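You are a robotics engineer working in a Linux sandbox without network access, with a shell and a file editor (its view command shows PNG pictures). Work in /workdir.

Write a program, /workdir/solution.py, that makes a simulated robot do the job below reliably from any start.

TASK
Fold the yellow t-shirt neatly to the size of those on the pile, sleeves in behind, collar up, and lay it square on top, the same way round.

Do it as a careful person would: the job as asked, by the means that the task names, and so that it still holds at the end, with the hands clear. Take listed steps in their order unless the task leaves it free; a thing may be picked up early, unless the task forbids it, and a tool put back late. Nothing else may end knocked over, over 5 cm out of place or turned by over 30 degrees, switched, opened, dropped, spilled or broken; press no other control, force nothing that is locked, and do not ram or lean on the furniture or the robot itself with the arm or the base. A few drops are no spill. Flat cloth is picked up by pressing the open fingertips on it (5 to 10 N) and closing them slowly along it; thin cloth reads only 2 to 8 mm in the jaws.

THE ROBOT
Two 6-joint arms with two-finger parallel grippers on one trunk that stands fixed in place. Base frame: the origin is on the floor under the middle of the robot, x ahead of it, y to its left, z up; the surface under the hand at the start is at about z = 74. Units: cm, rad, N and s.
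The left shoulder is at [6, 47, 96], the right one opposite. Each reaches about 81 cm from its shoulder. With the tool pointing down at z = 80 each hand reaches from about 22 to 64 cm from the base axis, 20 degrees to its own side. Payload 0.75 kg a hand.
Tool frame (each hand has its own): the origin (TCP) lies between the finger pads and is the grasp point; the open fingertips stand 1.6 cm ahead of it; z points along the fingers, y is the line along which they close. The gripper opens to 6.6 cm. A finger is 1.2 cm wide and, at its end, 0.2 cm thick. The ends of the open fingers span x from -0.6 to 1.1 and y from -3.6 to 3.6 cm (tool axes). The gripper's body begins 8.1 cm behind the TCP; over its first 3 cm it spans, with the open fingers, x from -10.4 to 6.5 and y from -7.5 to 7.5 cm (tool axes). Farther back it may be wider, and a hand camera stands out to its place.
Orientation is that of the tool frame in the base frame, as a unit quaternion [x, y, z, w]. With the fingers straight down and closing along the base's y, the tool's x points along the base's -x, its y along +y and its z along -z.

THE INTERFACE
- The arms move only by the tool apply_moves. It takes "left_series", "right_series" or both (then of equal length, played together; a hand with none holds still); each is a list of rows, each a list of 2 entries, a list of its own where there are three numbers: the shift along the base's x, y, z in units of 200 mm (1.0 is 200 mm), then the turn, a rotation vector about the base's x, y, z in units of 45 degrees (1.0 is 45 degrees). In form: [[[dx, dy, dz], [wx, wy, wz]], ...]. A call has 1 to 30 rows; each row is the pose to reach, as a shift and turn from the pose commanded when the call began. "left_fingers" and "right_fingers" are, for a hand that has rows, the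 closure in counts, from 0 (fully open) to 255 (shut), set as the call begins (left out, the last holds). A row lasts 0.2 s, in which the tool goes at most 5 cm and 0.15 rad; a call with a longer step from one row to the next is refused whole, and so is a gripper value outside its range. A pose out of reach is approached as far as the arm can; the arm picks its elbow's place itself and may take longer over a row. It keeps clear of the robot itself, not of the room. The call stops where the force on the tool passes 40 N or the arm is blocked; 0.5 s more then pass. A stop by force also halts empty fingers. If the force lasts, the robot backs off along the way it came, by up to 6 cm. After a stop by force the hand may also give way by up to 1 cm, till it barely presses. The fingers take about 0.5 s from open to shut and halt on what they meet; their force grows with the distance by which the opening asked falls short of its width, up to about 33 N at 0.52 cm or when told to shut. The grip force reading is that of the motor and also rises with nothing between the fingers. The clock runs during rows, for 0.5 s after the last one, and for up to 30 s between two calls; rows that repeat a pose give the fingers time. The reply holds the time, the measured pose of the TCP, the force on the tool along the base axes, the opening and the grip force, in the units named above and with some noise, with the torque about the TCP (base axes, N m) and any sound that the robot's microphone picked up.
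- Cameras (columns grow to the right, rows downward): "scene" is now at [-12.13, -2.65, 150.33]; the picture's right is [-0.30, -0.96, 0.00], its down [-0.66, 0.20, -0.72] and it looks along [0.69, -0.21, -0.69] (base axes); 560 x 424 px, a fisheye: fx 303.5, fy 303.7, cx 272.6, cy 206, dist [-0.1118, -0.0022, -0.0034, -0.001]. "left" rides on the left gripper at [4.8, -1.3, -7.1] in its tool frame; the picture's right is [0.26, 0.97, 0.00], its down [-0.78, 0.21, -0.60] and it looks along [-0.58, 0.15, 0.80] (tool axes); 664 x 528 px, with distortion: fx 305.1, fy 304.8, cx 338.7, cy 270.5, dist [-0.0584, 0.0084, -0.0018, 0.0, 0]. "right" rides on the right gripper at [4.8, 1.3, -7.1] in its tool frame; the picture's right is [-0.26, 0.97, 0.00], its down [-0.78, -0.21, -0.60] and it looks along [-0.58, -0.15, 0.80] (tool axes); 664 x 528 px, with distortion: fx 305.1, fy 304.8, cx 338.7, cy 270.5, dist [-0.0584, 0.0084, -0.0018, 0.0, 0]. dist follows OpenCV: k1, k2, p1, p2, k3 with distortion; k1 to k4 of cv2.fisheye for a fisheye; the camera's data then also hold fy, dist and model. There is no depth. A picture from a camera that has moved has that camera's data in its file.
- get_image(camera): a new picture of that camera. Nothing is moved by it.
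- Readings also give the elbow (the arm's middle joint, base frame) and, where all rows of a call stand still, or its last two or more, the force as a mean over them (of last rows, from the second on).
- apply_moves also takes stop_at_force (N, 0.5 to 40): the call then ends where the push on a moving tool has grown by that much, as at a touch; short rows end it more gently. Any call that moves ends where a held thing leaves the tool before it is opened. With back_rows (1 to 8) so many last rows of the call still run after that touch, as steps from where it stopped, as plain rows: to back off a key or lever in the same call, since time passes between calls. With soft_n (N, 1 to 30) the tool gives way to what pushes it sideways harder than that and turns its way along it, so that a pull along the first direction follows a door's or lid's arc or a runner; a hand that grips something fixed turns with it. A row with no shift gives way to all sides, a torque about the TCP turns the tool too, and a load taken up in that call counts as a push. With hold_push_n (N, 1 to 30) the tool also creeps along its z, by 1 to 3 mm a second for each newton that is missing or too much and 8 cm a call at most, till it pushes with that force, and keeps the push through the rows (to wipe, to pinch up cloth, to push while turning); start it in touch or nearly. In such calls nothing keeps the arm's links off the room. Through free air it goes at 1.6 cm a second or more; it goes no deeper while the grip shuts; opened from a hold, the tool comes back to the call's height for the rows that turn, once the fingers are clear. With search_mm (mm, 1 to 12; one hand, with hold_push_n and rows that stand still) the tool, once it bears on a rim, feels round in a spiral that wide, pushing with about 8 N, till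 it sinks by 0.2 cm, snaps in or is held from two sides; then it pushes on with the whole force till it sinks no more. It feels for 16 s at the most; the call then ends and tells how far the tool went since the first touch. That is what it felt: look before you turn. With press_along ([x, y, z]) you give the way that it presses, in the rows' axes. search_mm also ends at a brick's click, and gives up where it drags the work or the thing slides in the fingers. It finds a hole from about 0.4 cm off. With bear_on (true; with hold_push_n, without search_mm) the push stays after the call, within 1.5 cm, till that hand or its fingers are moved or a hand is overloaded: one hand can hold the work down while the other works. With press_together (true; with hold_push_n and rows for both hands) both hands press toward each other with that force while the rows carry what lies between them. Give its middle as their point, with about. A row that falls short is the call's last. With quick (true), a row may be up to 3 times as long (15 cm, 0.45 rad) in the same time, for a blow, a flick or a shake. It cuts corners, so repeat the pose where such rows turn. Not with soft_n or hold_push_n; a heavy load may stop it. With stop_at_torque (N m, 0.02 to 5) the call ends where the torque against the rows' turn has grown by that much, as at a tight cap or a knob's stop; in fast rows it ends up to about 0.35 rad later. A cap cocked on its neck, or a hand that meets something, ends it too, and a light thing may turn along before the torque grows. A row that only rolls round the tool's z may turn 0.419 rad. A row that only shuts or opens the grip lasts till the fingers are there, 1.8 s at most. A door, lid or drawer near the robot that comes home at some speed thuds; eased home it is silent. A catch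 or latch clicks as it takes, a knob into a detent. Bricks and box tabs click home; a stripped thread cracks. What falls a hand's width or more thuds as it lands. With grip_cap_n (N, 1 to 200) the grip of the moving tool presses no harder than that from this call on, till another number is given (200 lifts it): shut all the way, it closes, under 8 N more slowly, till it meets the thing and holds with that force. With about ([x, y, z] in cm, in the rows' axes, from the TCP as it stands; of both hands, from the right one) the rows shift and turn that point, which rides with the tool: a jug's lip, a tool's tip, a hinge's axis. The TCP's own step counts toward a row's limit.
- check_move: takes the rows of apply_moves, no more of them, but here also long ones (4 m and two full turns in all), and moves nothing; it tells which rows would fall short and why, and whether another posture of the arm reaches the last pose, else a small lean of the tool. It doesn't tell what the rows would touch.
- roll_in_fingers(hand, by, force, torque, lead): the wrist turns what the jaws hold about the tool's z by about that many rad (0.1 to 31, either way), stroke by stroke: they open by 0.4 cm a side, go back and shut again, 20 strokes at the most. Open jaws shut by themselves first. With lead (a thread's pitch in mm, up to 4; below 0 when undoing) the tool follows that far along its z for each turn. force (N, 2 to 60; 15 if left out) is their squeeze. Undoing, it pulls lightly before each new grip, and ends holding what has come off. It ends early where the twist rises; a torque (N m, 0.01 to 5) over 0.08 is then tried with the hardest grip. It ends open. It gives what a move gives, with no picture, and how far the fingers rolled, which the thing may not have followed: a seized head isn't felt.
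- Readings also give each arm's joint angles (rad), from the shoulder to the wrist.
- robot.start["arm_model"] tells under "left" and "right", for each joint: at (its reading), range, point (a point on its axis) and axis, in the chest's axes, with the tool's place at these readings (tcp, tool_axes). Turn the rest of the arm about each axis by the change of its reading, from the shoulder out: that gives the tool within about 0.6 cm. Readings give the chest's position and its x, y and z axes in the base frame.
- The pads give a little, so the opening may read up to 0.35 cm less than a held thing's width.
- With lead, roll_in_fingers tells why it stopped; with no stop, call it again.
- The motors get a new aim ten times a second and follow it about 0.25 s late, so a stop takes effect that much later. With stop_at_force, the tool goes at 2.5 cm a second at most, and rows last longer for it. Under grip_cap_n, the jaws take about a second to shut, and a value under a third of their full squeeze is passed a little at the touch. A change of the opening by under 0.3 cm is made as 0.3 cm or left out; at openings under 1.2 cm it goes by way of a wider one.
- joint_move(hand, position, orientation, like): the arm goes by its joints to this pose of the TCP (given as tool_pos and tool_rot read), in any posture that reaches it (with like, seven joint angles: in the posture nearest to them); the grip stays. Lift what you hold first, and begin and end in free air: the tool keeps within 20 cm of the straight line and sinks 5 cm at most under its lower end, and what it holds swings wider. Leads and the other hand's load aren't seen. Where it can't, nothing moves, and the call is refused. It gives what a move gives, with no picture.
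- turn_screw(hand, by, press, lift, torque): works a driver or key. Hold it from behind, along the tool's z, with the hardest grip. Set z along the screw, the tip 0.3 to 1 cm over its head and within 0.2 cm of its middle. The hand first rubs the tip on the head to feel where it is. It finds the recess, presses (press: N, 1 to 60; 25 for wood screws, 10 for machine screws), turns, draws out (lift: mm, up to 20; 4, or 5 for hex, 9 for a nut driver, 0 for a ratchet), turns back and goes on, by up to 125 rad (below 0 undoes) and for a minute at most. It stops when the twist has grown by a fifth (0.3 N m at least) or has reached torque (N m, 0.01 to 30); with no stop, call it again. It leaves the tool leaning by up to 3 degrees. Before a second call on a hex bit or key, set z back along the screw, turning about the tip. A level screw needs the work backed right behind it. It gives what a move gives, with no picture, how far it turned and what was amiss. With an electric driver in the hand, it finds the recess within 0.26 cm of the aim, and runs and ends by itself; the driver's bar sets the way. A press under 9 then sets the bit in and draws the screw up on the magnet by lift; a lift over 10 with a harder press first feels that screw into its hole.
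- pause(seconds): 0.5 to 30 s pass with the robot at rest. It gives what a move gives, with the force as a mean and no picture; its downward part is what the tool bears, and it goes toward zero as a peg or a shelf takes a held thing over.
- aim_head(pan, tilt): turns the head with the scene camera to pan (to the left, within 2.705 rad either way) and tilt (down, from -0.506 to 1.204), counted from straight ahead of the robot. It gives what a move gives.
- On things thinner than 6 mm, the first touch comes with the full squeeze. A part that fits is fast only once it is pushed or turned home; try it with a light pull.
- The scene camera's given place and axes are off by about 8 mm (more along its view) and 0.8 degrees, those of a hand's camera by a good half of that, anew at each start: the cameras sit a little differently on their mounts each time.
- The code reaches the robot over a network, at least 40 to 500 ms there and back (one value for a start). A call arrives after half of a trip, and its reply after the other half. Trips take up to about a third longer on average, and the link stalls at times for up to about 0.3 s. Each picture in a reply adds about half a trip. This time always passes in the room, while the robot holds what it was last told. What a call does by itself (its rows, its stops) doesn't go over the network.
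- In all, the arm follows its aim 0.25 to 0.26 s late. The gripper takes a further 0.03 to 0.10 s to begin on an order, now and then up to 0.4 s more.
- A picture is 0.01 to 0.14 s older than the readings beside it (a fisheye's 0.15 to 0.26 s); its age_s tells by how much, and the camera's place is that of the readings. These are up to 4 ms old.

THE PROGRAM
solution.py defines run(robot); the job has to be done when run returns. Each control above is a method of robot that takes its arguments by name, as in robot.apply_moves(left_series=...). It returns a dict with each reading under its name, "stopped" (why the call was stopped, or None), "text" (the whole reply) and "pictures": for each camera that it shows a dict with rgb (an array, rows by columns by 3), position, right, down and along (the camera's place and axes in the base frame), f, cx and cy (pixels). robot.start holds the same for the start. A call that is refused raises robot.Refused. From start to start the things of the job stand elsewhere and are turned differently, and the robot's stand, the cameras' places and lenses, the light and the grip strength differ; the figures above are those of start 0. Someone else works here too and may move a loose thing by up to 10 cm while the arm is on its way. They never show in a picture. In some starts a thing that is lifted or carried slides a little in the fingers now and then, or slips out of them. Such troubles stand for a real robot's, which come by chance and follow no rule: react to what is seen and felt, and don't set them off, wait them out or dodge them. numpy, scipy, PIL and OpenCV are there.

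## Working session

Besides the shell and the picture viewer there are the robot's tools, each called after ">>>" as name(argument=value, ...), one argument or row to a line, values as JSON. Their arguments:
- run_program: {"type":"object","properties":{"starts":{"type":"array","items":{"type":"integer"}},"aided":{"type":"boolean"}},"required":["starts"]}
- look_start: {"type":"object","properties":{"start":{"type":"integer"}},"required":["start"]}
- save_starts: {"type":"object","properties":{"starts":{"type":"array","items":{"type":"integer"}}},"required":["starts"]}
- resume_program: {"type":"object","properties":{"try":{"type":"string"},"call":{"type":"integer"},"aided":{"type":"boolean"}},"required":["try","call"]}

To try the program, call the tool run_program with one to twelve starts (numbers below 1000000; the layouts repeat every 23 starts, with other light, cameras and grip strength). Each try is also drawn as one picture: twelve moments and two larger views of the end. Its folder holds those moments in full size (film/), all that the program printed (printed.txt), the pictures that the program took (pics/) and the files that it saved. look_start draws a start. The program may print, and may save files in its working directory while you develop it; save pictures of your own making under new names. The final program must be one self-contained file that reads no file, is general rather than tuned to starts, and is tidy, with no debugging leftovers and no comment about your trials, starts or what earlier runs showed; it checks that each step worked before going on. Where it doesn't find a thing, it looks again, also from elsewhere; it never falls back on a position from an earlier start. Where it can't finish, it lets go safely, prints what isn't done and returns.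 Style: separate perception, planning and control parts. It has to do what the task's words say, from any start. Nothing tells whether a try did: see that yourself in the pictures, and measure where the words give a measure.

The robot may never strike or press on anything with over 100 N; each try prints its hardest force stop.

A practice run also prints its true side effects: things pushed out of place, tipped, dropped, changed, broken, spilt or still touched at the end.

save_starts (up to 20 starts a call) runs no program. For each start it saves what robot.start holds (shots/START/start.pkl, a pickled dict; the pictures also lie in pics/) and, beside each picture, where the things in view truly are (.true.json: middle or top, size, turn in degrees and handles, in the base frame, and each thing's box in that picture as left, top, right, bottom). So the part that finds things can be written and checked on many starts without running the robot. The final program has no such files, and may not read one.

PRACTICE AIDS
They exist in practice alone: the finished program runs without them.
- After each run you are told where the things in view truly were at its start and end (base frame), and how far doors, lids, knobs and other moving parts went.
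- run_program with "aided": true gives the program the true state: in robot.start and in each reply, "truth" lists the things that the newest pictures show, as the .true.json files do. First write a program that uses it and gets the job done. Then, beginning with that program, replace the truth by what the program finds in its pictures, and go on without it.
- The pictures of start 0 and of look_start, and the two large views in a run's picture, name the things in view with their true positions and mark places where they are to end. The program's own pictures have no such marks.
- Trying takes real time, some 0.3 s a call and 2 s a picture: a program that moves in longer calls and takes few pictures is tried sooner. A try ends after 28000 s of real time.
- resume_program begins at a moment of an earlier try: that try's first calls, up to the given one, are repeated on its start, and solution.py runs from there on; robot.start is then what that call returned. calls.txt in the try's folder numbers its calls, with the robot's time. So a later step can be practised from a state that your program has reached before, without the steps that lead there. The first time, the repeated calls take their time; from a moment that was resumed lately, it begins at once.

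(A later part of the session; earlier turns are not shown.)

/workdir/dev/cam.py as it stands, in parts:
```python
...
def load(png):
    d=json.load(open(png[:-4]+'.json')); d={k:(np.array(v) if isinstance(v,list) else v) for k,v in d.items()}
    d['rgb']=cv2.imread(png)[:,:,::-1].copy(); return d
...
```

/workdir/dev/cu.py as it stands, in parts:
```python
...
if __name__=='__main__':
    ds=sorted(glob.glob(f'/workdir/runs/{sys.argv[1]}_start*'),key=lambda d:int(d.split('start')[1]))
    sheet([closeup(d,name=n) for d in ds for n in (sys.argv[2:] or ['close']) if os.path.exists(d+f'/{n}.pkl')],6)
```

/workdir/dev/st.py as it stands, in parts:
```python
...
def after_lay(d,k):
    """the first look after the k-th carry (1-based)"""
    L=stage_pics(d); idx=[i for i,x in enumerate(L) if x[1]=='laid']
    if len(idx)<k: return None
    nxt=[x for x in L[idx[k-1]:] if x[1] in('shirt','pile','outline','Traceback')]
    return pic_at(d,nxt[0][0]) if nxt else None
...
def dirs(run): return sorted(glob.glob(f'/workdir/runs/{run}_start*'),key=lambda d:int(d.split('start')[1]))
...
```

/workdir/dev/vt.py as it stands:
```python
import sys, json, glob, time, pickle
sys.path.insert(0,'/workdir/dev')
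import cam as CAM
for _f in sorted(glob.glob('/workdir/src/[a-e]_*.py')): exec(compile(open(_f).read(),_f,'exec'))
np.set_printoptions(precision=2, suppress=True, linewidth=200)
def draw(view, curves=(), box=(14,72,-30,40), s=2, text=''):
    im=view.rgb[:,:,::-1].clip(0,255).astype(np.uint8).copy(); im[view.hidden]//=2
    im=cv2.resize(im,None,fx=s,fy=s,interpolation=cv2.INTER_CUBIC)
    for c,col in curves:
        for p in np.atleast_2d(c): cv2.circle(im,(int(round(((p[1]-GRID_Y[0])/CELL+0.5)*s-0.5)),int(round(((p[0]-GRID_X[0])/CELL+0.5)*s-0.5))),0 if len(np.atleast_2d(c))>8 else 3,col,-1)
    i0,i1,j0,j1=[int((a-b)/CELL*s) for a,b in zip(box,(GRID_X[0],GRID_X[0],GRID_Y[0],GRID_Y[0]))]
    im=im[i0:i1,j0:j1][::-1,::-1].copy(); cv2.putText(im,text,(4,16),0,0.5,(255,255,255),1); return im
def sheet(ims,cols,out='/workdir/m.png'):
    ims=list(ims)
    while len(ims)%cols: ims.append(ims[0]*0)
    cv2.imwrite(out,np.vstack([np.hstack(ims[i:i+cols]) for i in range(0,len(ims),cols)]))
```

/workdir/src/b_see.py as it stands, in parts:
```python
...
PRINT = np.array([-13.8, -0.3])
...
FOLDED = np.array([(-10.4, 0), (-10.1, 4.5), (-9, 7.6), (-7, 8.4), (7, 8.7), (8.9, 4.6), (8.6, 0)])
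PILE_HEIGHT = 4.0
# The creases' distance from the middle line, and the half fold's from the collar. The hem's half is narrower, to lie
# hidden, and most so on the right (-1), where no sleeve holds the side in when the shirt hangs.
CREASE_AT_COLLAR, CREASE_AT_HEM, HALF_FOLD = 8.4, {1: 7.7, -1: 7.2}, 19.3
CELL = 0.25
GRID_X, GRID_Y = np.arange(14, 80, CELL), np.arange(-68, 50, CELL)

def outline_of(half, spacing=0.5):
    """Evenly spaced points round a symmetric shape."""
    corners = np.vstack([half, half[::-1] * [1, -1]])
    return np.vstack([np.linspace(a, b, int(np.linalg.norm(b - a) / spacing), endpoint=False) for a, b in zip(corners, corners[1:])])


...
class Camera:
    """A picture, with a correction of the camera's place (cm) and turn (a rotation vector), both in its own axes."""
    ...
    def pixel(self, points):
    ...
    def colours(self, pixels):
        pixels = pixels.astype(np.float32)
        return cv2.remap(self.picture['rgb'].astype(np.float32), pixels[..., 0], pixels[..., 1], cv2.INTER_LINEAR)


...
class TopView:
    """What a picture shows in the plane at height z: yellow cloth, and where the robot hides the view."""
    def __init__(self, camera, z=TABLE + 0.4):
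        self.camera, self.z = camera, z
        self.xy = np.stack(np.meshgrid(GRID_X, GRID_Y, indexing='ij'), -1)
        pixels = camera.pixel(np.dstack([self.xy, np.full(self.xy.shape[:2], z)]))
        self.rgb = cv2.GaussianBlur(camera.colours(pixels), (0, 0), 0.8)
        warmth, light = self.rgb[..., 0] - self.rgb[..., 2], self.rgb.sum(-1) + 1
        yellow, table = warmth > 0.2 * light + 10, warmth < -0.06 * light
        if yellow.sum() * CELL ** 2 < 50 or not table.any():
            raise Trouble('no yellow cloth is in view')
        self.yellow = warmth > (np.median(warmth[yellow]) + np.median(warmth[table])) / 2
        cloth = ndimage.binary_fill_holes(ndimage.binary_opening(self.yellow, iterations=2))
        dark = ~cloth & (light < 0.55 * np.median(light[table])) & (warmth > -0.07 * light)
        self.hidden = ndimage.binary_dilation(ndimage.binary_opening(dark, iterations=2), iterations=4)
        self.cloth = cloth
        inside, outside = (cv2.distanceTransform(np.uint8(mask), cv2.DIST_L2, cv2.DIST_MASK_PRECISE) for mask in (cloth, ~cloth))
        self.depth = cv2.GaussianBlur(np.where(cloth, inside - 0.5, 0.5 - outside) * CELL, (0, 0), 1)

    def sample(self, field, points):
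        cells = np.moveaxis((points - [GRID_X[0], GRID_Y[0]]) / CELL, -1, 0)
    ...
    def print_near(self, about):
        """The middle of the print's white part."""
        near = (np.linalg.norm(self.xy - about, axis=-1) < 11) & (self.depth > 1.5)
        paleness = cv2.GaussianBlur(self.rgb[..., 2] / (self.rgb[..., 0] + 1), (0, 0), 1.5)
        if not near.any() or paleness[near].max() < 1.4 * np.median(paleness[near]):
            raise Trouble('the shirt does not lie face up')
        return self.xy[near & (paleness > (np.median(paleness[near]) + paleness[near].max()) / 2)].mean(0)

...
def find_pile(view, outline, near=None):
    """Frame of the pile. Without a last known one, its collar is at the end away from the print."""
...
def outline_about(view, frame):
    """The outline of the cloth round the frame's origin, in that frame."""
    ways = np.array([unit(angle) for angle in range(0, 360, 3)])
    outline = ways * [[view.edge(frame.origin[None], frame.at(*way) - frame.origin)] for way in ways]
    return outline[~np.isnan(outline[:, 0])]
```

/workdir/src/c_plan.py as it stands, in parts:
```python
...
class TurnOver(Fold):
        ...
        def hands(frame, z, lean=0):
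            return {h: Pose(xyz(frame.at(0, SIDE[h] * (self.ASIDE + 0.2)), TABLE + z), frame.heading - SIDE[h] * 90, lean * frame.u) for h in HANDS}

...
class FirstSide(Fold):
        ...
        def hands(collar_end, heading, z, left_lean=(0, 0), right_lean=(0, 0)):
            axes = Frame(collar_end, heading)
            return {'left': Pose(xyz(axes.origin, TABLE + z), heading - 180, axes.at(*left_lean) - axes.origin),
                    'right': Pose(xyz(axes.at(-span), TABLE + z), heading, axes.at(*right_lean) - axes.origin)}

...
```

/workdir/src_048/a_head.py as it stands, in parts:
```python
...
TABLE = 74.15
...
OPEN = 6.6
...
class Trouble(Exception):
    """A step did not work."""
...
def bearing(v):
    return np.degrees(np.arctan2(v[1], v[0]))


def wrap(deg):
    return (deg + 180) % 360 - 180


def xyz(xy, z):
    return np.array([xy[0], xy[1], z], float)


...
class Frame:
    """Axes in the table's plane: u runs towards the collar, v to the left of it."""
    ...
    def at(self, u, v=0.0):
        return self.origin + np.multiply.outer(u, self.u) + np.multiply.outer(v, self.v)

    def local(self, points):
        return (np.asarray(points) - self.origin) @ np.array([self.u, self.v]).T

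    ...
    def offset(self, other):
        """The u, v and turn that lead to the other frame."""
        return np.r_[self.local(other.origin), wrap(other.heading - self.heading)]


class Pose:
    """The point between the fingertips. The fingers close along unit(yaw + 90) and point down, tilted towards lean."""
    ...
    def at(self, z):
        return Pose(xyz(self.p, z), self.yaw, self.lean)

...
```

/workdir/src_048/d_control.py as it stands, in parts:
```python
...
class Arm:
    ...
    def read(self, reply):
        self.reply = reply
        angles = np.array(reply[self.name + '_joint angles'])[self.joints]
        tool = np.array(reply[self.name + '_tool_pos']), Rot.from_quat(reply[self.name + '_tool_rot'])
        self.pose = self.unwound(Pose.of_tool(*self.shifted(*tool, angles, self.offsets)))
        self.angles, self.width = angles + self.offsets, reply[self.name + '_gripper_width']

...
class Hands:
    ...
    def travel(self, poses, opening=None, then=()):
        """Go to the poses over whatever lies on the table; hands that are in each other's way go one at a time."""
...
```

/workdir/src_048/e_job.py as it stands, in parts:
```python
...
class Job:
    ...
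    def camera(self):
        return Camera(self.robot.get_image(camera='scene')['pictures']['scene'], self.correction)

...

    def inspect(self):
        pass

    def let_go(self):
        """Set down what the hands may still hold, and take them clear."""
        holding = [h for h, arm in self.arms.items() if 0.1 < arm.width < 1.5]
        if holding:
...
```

```bash
cd /workdir; grep -n "\.yellow" src/*.py; python - <<'E'
p='src/b_see.py'; s=open(p).read()
old=s[s.index("        self.rgb = cv2.GaussianBlur(camera.colours(pixels), (0, 0), 0.8)"):s.index("        inside, outside = (cv2.distanceTransform")]
new='''        rgb = cv2.GaussianBlur(camera.colours(pixels), (0, 0), 0.8)
        table = rgb[..., 1] > 1.12 * rgb[..., 0] + 5
        if not table.any():
            raise Trouble('the table is not in view')
        self.rgb = rgb * (TABLE_COLOUR / np.median(rgb[table], axis=0))
        warmth, light = self.rgb[..., 0] - self.rgb[..., 2], self.rgb.sum(-1) + 1
        yellow = warmth > 0.2 * light + 10
        if yellow.sum() * CELL ** 2 < 50:
            raise Trouble('no yellow cloth is in view')
        yellow = warmth > (np.median(warmth[yellow]) + np.median(warmth[table])) / 2
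        self.cloth = cloth = ndimage.binary_fill_holes(ndimage.binary_opening(yellow, iterations=2))
        dark = ~cloth & (light < 0.55 * TABLE_COLOUR.sum()) & (warmth > -0.07 * light)
        self.hidden = ndimage.binary_dilation(ndimage.binary_opening(dark, iterations=2), iterations=4)
'''
s=s.replace(old,new)
s=s.replace("CELL = 0.25\n","TABLE_COLOUR = np.float32([71, 105, 101])       # pictures are balanced to this\nCELL = 0.25\n")
s=s.replace("PILE_HEIGHT = 4.0\n","PILE_SIZE, PILE_HEIGHT = np.array([19.9, 18.0]), 4.0\n")
s+='''

def check_on_pile(view, pile):
    """Makes sure, in a view from just above, that the shirt keeps to the pile's size and shows its front in the middle, collar first."""
    pile = find_pile(view, outline_of(FOLDED), pile)
    if np.max(np.ptp(outline_about(view, pile), axis=0) - PILE_SIZE) > 3.5:
        raise Trouble('the shirt juts out over the pile')
    expected = pile.at(*PRINT + [PILE_SIZE[0] / 2 + 0.6, 0])
    if np.linalg.norm(view.print_near(expected) - expected) > 3:
        raise Trouble('the shirt lies askew on the pile')
'''
open(p,'w').write(s)
p='src/e_job.py'; s=open(p).read()
s=s.replace('''    def inspect(self):
        pass
''','''    def inspect(self):
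        """Look down on the pile with a hand's camera."""
        self.hands.travel({self.PUSHER: Pose(xyz(self.pile.at(1.5), 106), self.pile.heading, -20 * self.pile.u)}, OPEN)
        picture = self.robot.get_image(camera=self.PUSHER)['pictures'][self.PUSHER]
        check_on_pile(TopView(Camera(picture), TABLE + PILE_HEIGHT + 1.5), self.pile)
''')
open(p,'w').write(s)
E
cd dev; cat > insp.py <<'E'
exec(open("vt.py").read())
import os
for r in sys.argv[1:]:
  for d in sorted(glob.glob(f'/workdir/runs/{r}_start*')):
    if not os.path.exists(d+'/close.pkl'): continue
    c=pickle.load(open(d+'/close.pkl','rb')); pile=Frame(c['pile'][:2],c['pile'][2]); s,slabs=c['things']
    try:
        view=TopView(Camera(c['pic']),79.65)
        f=find_pile(view,outline_of(FOLDED),pile); o=outline_about(view,f); e=f.at(*PRINT + [PILE_SIZE[0] / 2 + 0.6, 0])
        top=Frame(slabs[0]['centre'][:2],slabs[0]['yaw']+90)
        print(d[-12:],'size',(np.ptp(o,axis=0)-PILE_SIZE).round(1),'print',(f.local(view.print_near(e))-f.local(e)).round(1),'true',top.local(s['neck'][:2]).round(1))
        check_on_pile(view,pile)
    except Trouble as e: print(d[-12:],e)
E
python insp.py 046 048
cat > reg.py <<'E'
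from st import *
old={}
for f in sorted(glob.glob('/workdir/src_048/[a-e]_*.py')): exec(compile(open(f).read(),f,'exec'),old)
old['CREASE_AT_COLLAR'],old['CREASE_AT_HEM']=CREASE_AT_COLLAR,CREASE_AT_HEM
for d in dirs('046')+dirs('048'):
    c=np.load(d+'/corr.npy'); out=[]
    for k,fn in ((1,lambda M,v:M['find_collar'](v,M['find_face_up'](v,120))),(2,lambda M,v:M['find_collar'](v,M['find_face_up'](v,15,(1,)))),(3,lambda M,v:M['find_strip'](v,15)),(3,lambda M,v:M['find_pile'](M['TopView'](v.camera,77.45),outline_of(FOLDED)))):
        p=CAM.load(after_lay(d,k)); r=[]
        for M in (old,globals()):
            try: r.append(fn(M,M['TopView'](Camera(p,c))))
            except Exception as e: r.append(None)
        out.append(r[0].offset(r[1]).round(1) if all(r) else [x is not None for x in r])
    print(d[-3:],*out)
E
python reg.py
```

```text
src/b_see.py:118:        self.yellow = warmth > (np.median(warmth[yellow]) + np.median(warmth[table])) / 2
src/b_see.py:119:        cloth = ndimage.binary_fill_holes(ndimage.binary_opening(self.yellow, iterations=2))
046_start400 size [1.1 0.6] print [-0.1 -1.2] true [ 9.2 -3.1]
046_start401 size [1.9 1.9] print [-0.1 -2.5] true [ 9.7 -4.2]
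046_start402 size [1.1 2. ] print [-0.3 -0.1] true [ 9.7 -0.1]
046_start403 size [2.6 0.5] print [-0.6 -0.5] true [10.5 -0.7]
046_start404 size [1.9 1. ] print [-0.5  0. ] true [10.5 -0.5]
046_start405 size [0.8 0.1] print [ 0.2 -0.1] true [10.3 -0.5]
046_start406 size [1.5 1.4] print [ 0.3 -0.2] true [9.1 0.4]
046_start407 size [1.6 0. ] print [-0.7 -0.7] true [ 9.5 -0.2]
046_start408 size [2.3 1.8] print [-0.7 -0.8] true [ 9.6 -1.4]
046_start409 size [0.7 0.5] print [-0.1  0.3] true [ 9.8 -0.6]
046_start410 size [1.9 1.3] print [-0.7 -0.7] true [ 9.5 -1. ]
046_start411 size [2.5 2.5] print [-0.5  0.2] true [10.1 -0.5]
048_start401 size [2.9 1.5] print [-0.7 -0.7] true [ 9.7 -0.5]
048_start412 size [0.8 1.1] print [-0.5 -0. ] true [9.8 0.4]
048_start413 size [3.  2.5] print [-0.4  1.1] true [9.5 1.3]
048_start414 size [1.9 1.3] print [-0.5 -0.1] true [9.6 0.7]
048_start415 size [1.9 0.6] print [-0.1 -0.5] true [10.3 -1.9]
048_start416 size [0.1 0.4] print [ 0. -0.] true [ 9.4 -0.4]
048_start417 size [1.2 2.9] print [-0.4 -0.6] true [10.3 -2. ]
048_start418 size [2.3 1.4] print [ 0.3 -0.8] true [10.6  0.2]
048_start419 size [1.8 1.1] print [-0.8 -0.4] true [10.2 -0.1]
048_start420 size [2.2 1.2] print [-0.3 -0.4] true [10.4 -1.3]
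048_start421 size [0.4 0.4] print [-0.2 -0.4] true [10.4  0.3]
048_start422 size [-2.   1.3] print [-0.8  0.7] true [9.6 1.4]
400 [ 0.  -0.  -0.1] [False, False] [False, False] [0. 0. 0.]
401 [False, False] [False, False] [-0.1  0.2  0.5] [-0. -0. -0.]
402 [False, False] [False, False] [False, False] [ 0.  -0.  -0.2]
403 [ 0.  -0.  -0.1] [-0.  0.  0.] [-0.1  0.   0. ] [ 0.  -0.  -0.1]
404 [False, False] [False, False] [0. 0. 0.] [0. 0. 0.]
405 [False, False] [0.  0.1 0.5] [-0.  -0.1 -0.2] [0.  0.  0.1]
406 [False, False] [-0.  -0.3 -1.1] [False, False] [-0.  -0.  -0.1]
407 [False, False] [False, False] [ 0. -0. -0.] [ 0.  0. -0.]
408 [False, False] [False, False] [-0. -0. -0.] [-0.   0.   0.1]
409 [ 0.  -0.  -0.2] [-0. -0. -0.] [0.1 0.  0.2] [ 0.  -0.   0.1]
410 [ 0.  -0.2 -0.9] [False, False] [False, False] [-0. -0.  0.]
411 [0. 0. 0.] [ 0. -0. -0.] [-0. -0. -0.] [ 0. -0.  0.]
401 [False, False] [ 0.  -0.  -0.1] [-0.  0.  0.] [-0. -0. -0.]
412 [ 0.  -0.2 -0.7] [-0.  0.  0.] [-0.  0.  0.] [-0.  -0.  -0.1]
413 [ 0. -0. -0.] [-0.  0.  0.] [-0.  0.  0.] [ 0.   0.  -0.1]
414 [ 0.  -0.2 -0.7] [-0.  0.  0.] [-0.  -0.  -0.2] [-0. -0. -0.]
415 [False, False] [False, False] [-0.  -0.1 -0.1] [ 0.  0. -0.]
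416 [-0.  -0.1 -0.3] [0.  0.  0.1] [-0.  -0.   0.2] [-0.   0.  -0.1]
417 [ 0. -0. -0.] [ 0. -0. -0.] [ 0. -0. -0.] [-0.  0. -0.]
418 [ 0.  -0.2 -1. ] [ 0. -0. -0.] [-0.  0.  0.] [-0.  0.  0.]
419 [-0.  0.  0.] [-0.  0.  0.] [-0. -0. -0.] [0. 0. 0.]
420 [-0.   0.   0.1] [ 0.  -0.  -0.2] [0. 0. 0.] [0.  0.  0.1]
421 [False, False] [False, False] [ 0.  -0.  -0.2] [-0.3  0.   0. ]
422 [-0.  0.  0.] [ 0. -0. -0.] [-0.   0.1  0.2] [ 0. -0. -0.]
```

```bash
cd /workdir; cat src/[a-e]_*.py > solution.py; python -m pyflakes solution.py 2>/dev/null; python -c "import solution"; cp -r src src_049; cd dev; cat > w0.py <<'E'
USE_TRUTH = False
def variant(v): return dict(V=v)
#---
E
python dry.py w0.py 0 3
```

```text
3
  calib t=9 cpu=0.1 ljoint:28,1 lmount:14.9 lreach:7.1 llean:-65 lq5:52 rjoint:28,1 rmount:14.9 rreach:7.1 rlean:-65 rq5:52
    grips [(array([26.5,  7. ]), -90, array([0., 0.])), (array([ 26.5, -19. ]), 90, array([0., 0.]))]
  flip t=41 cpu=0.3 ljoint:0,1 lmount:1.6 lreach:1.2 llean:-65 lq5:24 rjoint:21,4 rmount:1.6 rreach:1.2 rlean:-65 rq5:35
    grips [(array([29.6, 20. ]), -57, array([ 4., -7.])), (array([46. , -5.5]), 123, array([-1.,  2.]))]
  A t=75 cpu=0.3 ljoint:11,1 lmount:3.5 lreach:1.2 llean:-61 lq5:25 rjoint:5,1 rmount:3.0 rreach:1.2 rlean:-33 rq5:54
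    grips [(array([58.8,  9.1]), 14, array([37.,  9.])), (array([29.1,  2.9]), 194, array([6., 1.]))]
  B t=99 cpu=0.3 ljoint:2,1 lmount:19.6 lreach:1.2 llean:-38 lq5:41 rjoint:12,1 rmount:5.4 rreach:1.2 rlean:-21 rq5:57
    grips [(array([42.9, 15.9]), -78, array([  9., -41.])), (array([44.4, 10.1]), 92, array([-2., 46.]))]
  half t=130 cpu=0.3 ljoint:13,1 lmount:4.4 lreach:1.2 llean:-66 lq5:27 rjoint:4,1 rmount:2.8 rreach:1.2 rlean:-46 rq5:33
```

>>> run_program(
  starts=[500,501,502,503,504,505,506,507,508,509,510,511],
)

```text
start 500: the program ran to its end; ended at 224 s after 134 calls; force stops 0; side effects: none; picture: runs/049_start500/film.png
truly, at the start (base frame, cm): yellow t-shirt middle [40.6, 4.0, 74.2], its own corners (two of the hem, then the upper outer ends) [[20.1, -11.1, 74.2], [20.1, 19.1, 74.3], [50.7, 27.0, 74.3], [50.7, -19.0, 74.3]], the middle of its top edge [58.6, 4.0, 74.2], 100% lying open; folded yellow t-shirt middle [31.8, -30.3, 77.0], turned -96.0 degrees; folded yellow t-shirt middle [32.2, -31.0, 75.0], turned -99.0 degrees
truly, at the end (base frame, cm): yellow t-shirt middle [31.3, -29.9, 79.7], its own corners (two of the hem, then the upper outer ends) [[38.7, -27.3, 78.5], [36.5, -32.9, 79.2], [36.6, -25.5, 79.9], [37.1, -35.3, 78.9]], the middle of its top edge [41.6, -30.0, 78.2], 25% lying open; folded yellow t-shirt middle [32.5, -30.3, 77.0], turned -93.0 degrees; folded yellow t-shirt middle [33.2, -29.6, 75.0], turned -93.0 degrees

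start 501: the program ran to its end; ended at 225 s after 121 calls; force stops 0; side effects: none; picture: runs/049_start501/film.png
truly, at the start (base frame, cm): yellow t-shirt middle [45.6, -6.0, 74.2], its own corners (two of the hem, then the upper outer ends) [[25.1, -21.1, 74.2], [25.1, 9.1, 74.3], [55.7, 17.0, 74.3], [55.7, -29.0, 74.3]], the middle of its top edge [63.6, -6.0, 74.2], 100% lying open; folded yellow t-shirt middle [42.5, -41.5, 77.0], turned -76.0 degrees; folded yellow t-shirt middle [43.2, -41.6, 75.0], turned -79.0 degrees
truly, at the end (base frame, cm): yellow t-shirt middle [42.6, -39.8, 79.5], its own corners (two of the hem, then the upper outer ends) [[48.1, -32.4, 79.1], [47.1, -44.7, 78.7], [49.4, -39.2, 78.2], [47.5, -40.2, 79.1]], the middle of its top edge [53.2, -37.7, 78.3], 29% lying open; folded yellow t-shirt middle [42.7, -40.0, 77.0], turned -79.0 degrees; folded yellow t-shirt middle [43.1, -38.7, 75.0], turned -80.0 degrees

start 502: the program ran to its end; ended at 206 s after 122 calls; force stops 0; side effects: none; picture: runs/049_start502/film.png
truly, at the start (base frame, cm): yellow t-shirt middle [46.6, -4.7, 74.2], its own corners (two of the hem, then the upper outer ends) [[25.0, -18.3, 74.2], [27.2, 11.8, 74.2], [58.3, 17.5, 74.3], [55.0, -28.4, 74.3]], the middle of its top edge [64.5, -6.1, 74.2], 100% lying open; folded yellow t-shirt middle [35.5, -45.0, 77.0], turned -96.0 degrees; folded yellow t-shirt middle [35.9, -45.7, 75.0], turned -99.0 degrees
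truly, at the end (base frame, cm): yellow t-shirt middle [34.4, -43.2, 79.5], its own corners (two of the hem, then the upper outer ends) [[41.8, -37.1, 78.9], [40.5, -49.9, 79.4], [41.0, -40.5, 79.6], [38.6, -45.2, 79.3]], the middle of its top edge [45.0, -43.2, 78.1], 30% lying open; folded yellow t-shirt middle [35.0, -43.6, 77.0], turned -93.0 degrees; folded yellow t-shirt middle [35.5, -42.6, 75.0], turned -93.0 degrees

start 503: the program ran to its end; ended at 212 s after 125 calls; force stops 0; side effects: none; picture: runs/049_start503/film.png
truly, at the start (base frame, cm): yellow t-shirt middle [45.6, -11.0, 74.2], its own corners (two of the hem, then the upper outer ends) [[25.1, -26.1, 74.2], [25.1, 4.1, 74.3], [55.7, 12.0, 74.3], [55.7, -34.0, 74.3]], the middle of its top edge [63.6, -11.0, 74.2], 100% lying open; folded yellow t-shirt middle [46.9, -47.7, 77.0], turned -92.0 degrees; folded yellow t-shirt middle [47.4, -48.4, 75.0], turned -94.0 degrees
truly, at the end (base frame, cm): yellow t-shirt middle [45.8, -46.8, 79.4], its own corners (two of the hem, then the upper outer ends) [[53.3, -42.7, 79.1], [52.1, -56.9, 78.7], [52.8, -42.5, 80.5], [47.9, -48.2, 78.6]], the middle of its top edge [55.5, -45.1, 78.3], 29% lying open; folded yellow t-shirt middle [46.8, -46.6, 77.0], turned -89.0 degrees; folded yellow t-shirt middle [47.2, -45.6, 75.0], turned -89.0 degrees

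start 504: the program ran to its end; ended at 230 s after 132 calls; force stops 0; side effects: none; picture: runs/049_start504/film.png
truly, at the start (base frame, cm): yellow t-shirt middle [45.6, 4.0, 74.2], its own corners (two of the hem, then the upper outer ends) [[25.1, -11.1, 74.2], [25.1, 19.1, 74.3], [55.7, 27.0, 74.3], [55.7, -19.0, 74.3]], the middle of its top edge [63.6, 4.0, 74.2], 100% lying open; folded yellow t-shirt middle [35.4, -27.4, 77.0], turned -100.0 degrees; folded yellow t-shirt middle [35.7, -28.2, 75.0], turned -103.0 degrees
truly, at the end (base frame, cm): yellow t-shirt middle [34.2, -26.6, 79.3], its own corners (two of the hem, then the upper outer ends) [[37.4, -22.5, 79.4], [40.3, -32.5, 78.6], [39.9, -25.1, 79.0], [39.9, -29.1, 78.9]], the middle of its top edge [45.3, -29.0, 77.8], 31% lying open; folded yellow t-shirt middle [35.0, -27.7, 77.0], turned -97.0 degrees; folded yellow t-shirt middle [36.1, -28.7, 75.0], turned -97.0 degrees

start 505: the program ran to its end; ended at 213 s after 130 calls; force stops 0; side effects: none; picture: runs/049_start505/film.png
truly, at the start (base frame, cm): yellow t-shirt middle [50.6, -11.0, 74.2], its own corners (two of the hem, then the upper outer ends) [[30.1, -26.1, 74.2], [30.1, 4.1, 74.3], [60.7, 12.0, 74.3], [60.7, -34.0, 74.3]], the middle of its top edge [68.6, -11.0, 74.2], 100% lying open; folded yellow t-shirt middle [49.2, -47.7, 77.0], turned -78.0 degrees; folded yellow t-shirt middle [49.9, -47.9, 75.0], turned -80.0 degrees
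truly, at the end (base frame, cm): yellow t-shirt middle [47.5, -46.5, 79.6], its own corners (two of the hem, then the upper outer ends) [[53.3, -40.6, 78.8], [54.5, -52.5, 79.3], [54.2, -42.2, 79.6], [52.0, -46.0, 78.5]], the middle of its top edge [58.0, -44.7, 78.2], 30% lying open; folded yellow t-shirt middle [48.9, -45.9, 77.0], turned -78.0 degrees; folded yellow t-shirt middle [49.2, -44.7, 75.0], turned -78.0 degrees

start 506: the program ran to its end; ended at 213 s after 123 calls; force stops 0; side effects: none; picture: runs/049_start506/film.png
truly, at the start (base frame, cm): yellow t-shirt middle [50.6, -11.0, 74.2], its own corners (two of the hem, then the upper outer ends) [[30.1, -26.1, 74.2], [30.1, 4.1, 74.3], [60.7, 12.0, 74.3], [60.7, -34.0, 74.3]], the middle of its top edge [68.6, -11.0, 74.2], 100% lying open; folded yellow t-shirt middle [45.3, -44.9, 77.0], turned -90.0 degrees; folded yellow t-shirt middle [45.9, -45.5, 75.0], turned -93.0 degrees
truly, at the end (base frame, cm): yellow t-shirt middle [44.1, -43.8, 79.4], its own corners (two of the hem, then the upper outer ends) [[49.2, -37.7, 78.5], [49.7, -47.3, 78.7], [50.0, -40.8, 78.9], [49.8, -43.8, 78.3]], the middle of its top edge [55.2, -42.2, 78.2], 31% lying open; folded yellow t-shirt middle [45.4, -44.4, 77.0], turned -88.0 degrees; folded yellow t-shirt middle [46.0, -42.6, 75.0], turned -84.0 degrees

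start 507: the program ran to its end; ended at 229 s after 132 calls; force stops 0; side effects: none; picture: runs/049_start507/film.png
truly, at the start (base frame, cm): yellow t-shirt middle [40.6, -6.0, 74.2], its own corners (two of the hem, then the upper outer ends) [[20.1, -21.1, 74.2], [20.1, 9.1, 74.3], [50.7, 17.0, 74.3], [50.7, -29.0, 74.3]], the middle of its top edge [58.6, -6.0, 74.2], 100% lying open; folded yellow t-shirt middle [33.6, -38.9, 77.0], turned -92.0 degrees; folded yellow t-shirt middle [34.1, -39.6, 75.0], turned -95.0 degrees
truly, at the end (base frame, cm): yellow t-shirt middle [32.7, -38.3, 79.3], its own corners (two of the hem, then the upper outer ends) [[39.9, -33.6, 79.1], [38.6, -43.6, 78.9], [38.0, -34.1, 79.8], [39.2, -40.3, 78.4]], the middle of its top edge [43.0, -38.2, 78.1], 29% lying open; folded yellow t-shirt middle [33.2, -38.4, 77.0], turned -89.0 degrees; folded yellow t-shirt middle [33.9, -37.4, 75.0], turned -88.0 degrees

start 508: the program ran to its end; ended at 196 s after 110 calls; force stops 0; side effects: none; picture: runs/049_start508/film.png
truly, at the start (base frame, cm): yellow t-shirt middle [50.6, 9.0, 74.2], its own corners (two of the hem, then the upper outer ends) [[30.1, -6.1, 74.2], [30.1, 24.1, 74.3], [60.7, 32.0, 74.3], [60.7, -14.0, 74.3]], the middle of its top edge [68.6, 9.0, 74.2], 100% lying open; folded yellow t-shirt middle [44.1, -27.0, 77.0], turned -72.0 degrees; folded yellow t-shirt middle [44.8, -27.1, 75.0], turned -74.0 degrees
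truly, at the end (base frame, cm): yellow t-shirt middle [42.5, -25.9, 79.5], its own corners (two of the hem, then the upper outer ends) [[46.2, -18.0, 78.8], [50.4, -27.8, 78.7], [46.3, -20.2, 79.7], [50.2, -26.0, 78.3]], the middle of its top edge [52.3, -21.8, 78.2], 28% lying open; folded yellow t-shirt middle [43.6, -25.9, 77.0], turned -64.0 degrees; folded yellow t-shirt middle [44.3, -25.7, 75.0], turned -66.0 degrees

start 509: the program ran to its end; ended at 207 s after 126 calls; force stops 0; side effects: none; picture: runs/049_start509/film.png
truly, at the start (base frame, cm): yellow t-shirt middle [45.6, -6.0, 74.2], its own corners (two of the hem, then the upper outer ends) [[25.1, -21.1, 74.2], [25.1, 9.1, 74.3], [55.7, 17.0, 74.3], [55.7, -29.0, 74.3]], the middle of its top edge [63.6, -6.0, 74.2], 100% lying open; folded yellow t-shirt middle [41.4, -41.6, 77.0], turned -72.0 degrees; folded yellow t-shirt middle [42.2, -41.7, 75.0], turned -75.0 degrees
truly, at the end (base frame, cm): yellow t-shirt middle [38.9, -40.6, 79.3], its own corners (two of the hem, then the upper outer ends) [[42.2, -33.9, 79.1], [45.9, -43.3, 79.3], [44.5, -36.2, 78.9], [44.4, -40.2, 78.5]], the middle of its top edge [49.3, -37.0, 78.2], 31% lying open; folded yellow t-shirt middle [40.4, -41.1, 77.0], turned -71.0 degrees; folded yellow t-shirt middle [40.4, -39.2, 75.0], turned -69.0 degrees

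start 510: the program ran to its end; ended at 249 s after 130 calls; force stops 0; side effects: none; picture: runs/049_start510/film.png
truly, at the start (base frame, cm): yellow t-shirt middle [45.6, -6.0, 74.2], its own corners (two of the hem, then the upper outer ends) [[25.1, -21.1, 74.2], [25.1, 9.1, 74.3], [55.7, 17.0, 74.3], [55.7, -29.0, 74.3]], the middle of its top edge [63.6, -6.0, 74.2], 100% lying open; folded yellow t-shirt middle [35.7, -41.7, 77.0], turned -95.0 degrees; folded yellow t-shirt middle [36.2, -42.4, 75.0], turned -97.0 degrees
truly, at the end (base frame, cm): yellow t-shirt middle [34.6, -40.6, 79.5], its own corners (two of the hem, then the upper outer ends) [[40.7, -38.3, 78.5], [40.4, -46.0, 78.7], [41.0, -37.9, 79.7], [38.9, -42.4, 78.3]], the middle of its top edge [44.8, -41.5, 78.1], 29% lying open; folded yellow t-shirt middle [34.9, -41.1, 77.0], turned -93.0 degrees; folded yellow t-shirt middle [35.4, -40.0, 75.0], turned -93.0 degrees

start 511: the program ran to its end; ended at 186 s after 108 calls; force stops 0; side effects: none; picture: runs/049_start511/film.png
truly, at the start (base frame, cm): yellow t-shirt middle [45.6, 9.0, 74.2], its own corners (two of the hem, then the upper outer ends) [[25.1, -6.1, 74.2], [25.1, 24.1, 74.3], [55.7, 32.0, 74.3], [55.7, -14.0, 74.3]], the middle of its top edge [63.6, 9.0, 74.2], 100% lying open; folded yellow t-shirt middle [39.4, -26.5, 77.0], turned -60.0 degrees; folded yellow t-shirt middle [40.1, -26.8, 75.0], turned -63.0 degrees
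truly, at the end (base frame, cm): yellow t-shirt middle [38.2, -25.0, 79.4], its own corners (two of the hem, then the upper outer ends) [[40.1, -16.4, 79.0], [44.3, -27.3, 78.5], [43.2, -18.8, 79.1], [42.4, -23.9, 78.3]], the middle of its top edge [48.1, -20.3, 77.4], 31% lying open; folded yellow t-shirt middle [38.9, -25.2, 77.0], turned -65.0 degrees; folded yellow t-shirt middle [39.3, -24.8, 75.0], turned -65.0 degrees
```

```bash
cd /workdir/dev; cat ../runs/049*/printed.txt; cat > fin.py <<'E'
"""fin.py run [cols] : the last hand-camera picture of clean runs, seen from above, collar up"""
from vt import *
import os
def last(d,z=79.65,S=11,R=14):
    f=sorted(glob.glob(d+'/pics/*_right.png'),key=lambda f:int(os.path.basename(f).split('_')[0]))[-1]
    pic=CAM.load(f); cam=Camera(pic); view=TopView(cam,z)
    near=Frame(view.xy[view.cloth].mean(0),bearing(np.array(pic['down'])[:2]))
    m=cv2.minAreaRect(np.float32(view.xy[view.cloth])); a=wrap(4*(m[2]-near.heading))/4
    fr=Frame(m[0],near.heading+a)
    u,v=np.meshgrid(np.arange(R,-R,-1/S),np.arange(R,-R,-1/S),indexing='ij')
    im=cam.colours(cam.pixel(np.dstack([fr.at(u,v),np.full(u.shape,z)])))[:,:,::-1]
    im=np.clip(im*(210/np.percentile(im.max(-1),98)),0,255).astype(np.uint8).copy()
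    g=lambda q:(int((R-q[1])*S),int((R-q[0])*S))
    cv2.rectangle(im,g((9.95,9)),g((-9.95,-9)),(255,255,255),1)
    cv2.putText(im,d.split('start')[1],(4,16),0,0.6,(255,255,255),1)
    return im
ds=sorted(glob.glob(f'/workdir/runs/{sys.argv[1]}_start*'),key=lambda d:int(d.split('start')[1]))
sheet([last(d) for d in ds],int(sys.argv[2]) if len(sys.argv)>2 else 4)
E
python fin.py 049
```

```text
(no output)
```

View /workdir/m.png

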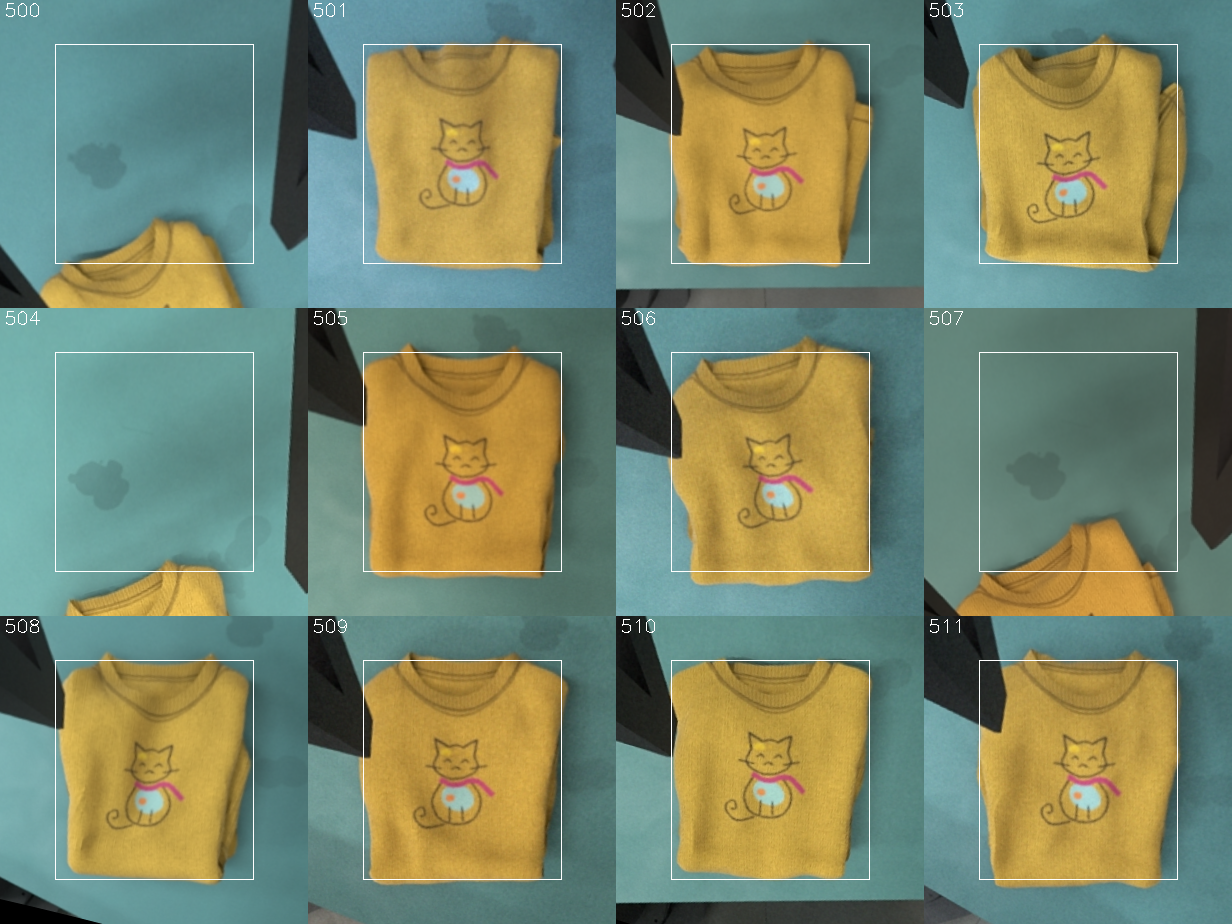

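```bash
cd /workdir/dev; sed -i 's/    near=Frame(view.xy\[view.cloth\]/    lab,n=ndimage.label(view.cloth); view.cloth=lab==np.argmax([0]+[np.sum((lab==i)\&(np.linalg.norm(view.xy-cam.place[:2],axis=-1)<25)) for i in range(1,n+1)])\n    near=Frame(view.xy[view.cloth]/' fin.py
cat > seq.py <<'E'
"""seq.py dir first last : scene pictures seen from above"""
from vt import *
import os
d='/workdir/runs/'+sys.argv[1]; fs=sorted(glob.glob(d+'/pics/*_scene.png'),key=lambda f:int(os.path.basename(f).split('_')[0]))[int(sys.argv[2]):int(sys.argv[3])]
sheet([draw(TopView(Camera(CAM.load(f))),box=(16,72,-34,40),s=1.4,text=os.path.basename(f)[:3]) for f in fs],3)
E
python seq.py 049_start503 8 20; ls ../runs/049_start503/pics | grep png | tr '\n' ' '
```

```text
000_left.png 000_right.png 000_scene.png 003_scene.png 005_scene.png 007_scene.png 009_scene.png 011_scene.png 013_scene.png 027_scene.png 032_scene.png 034_scene.png 051_scene.png 057_scene.png 059_scene.png 072_scene.png 086_scene.png 097_scene.png 099_scene.png 101_scene.png 117_scene.png 130_scene.png 141_scene.png 143_right.png 
```

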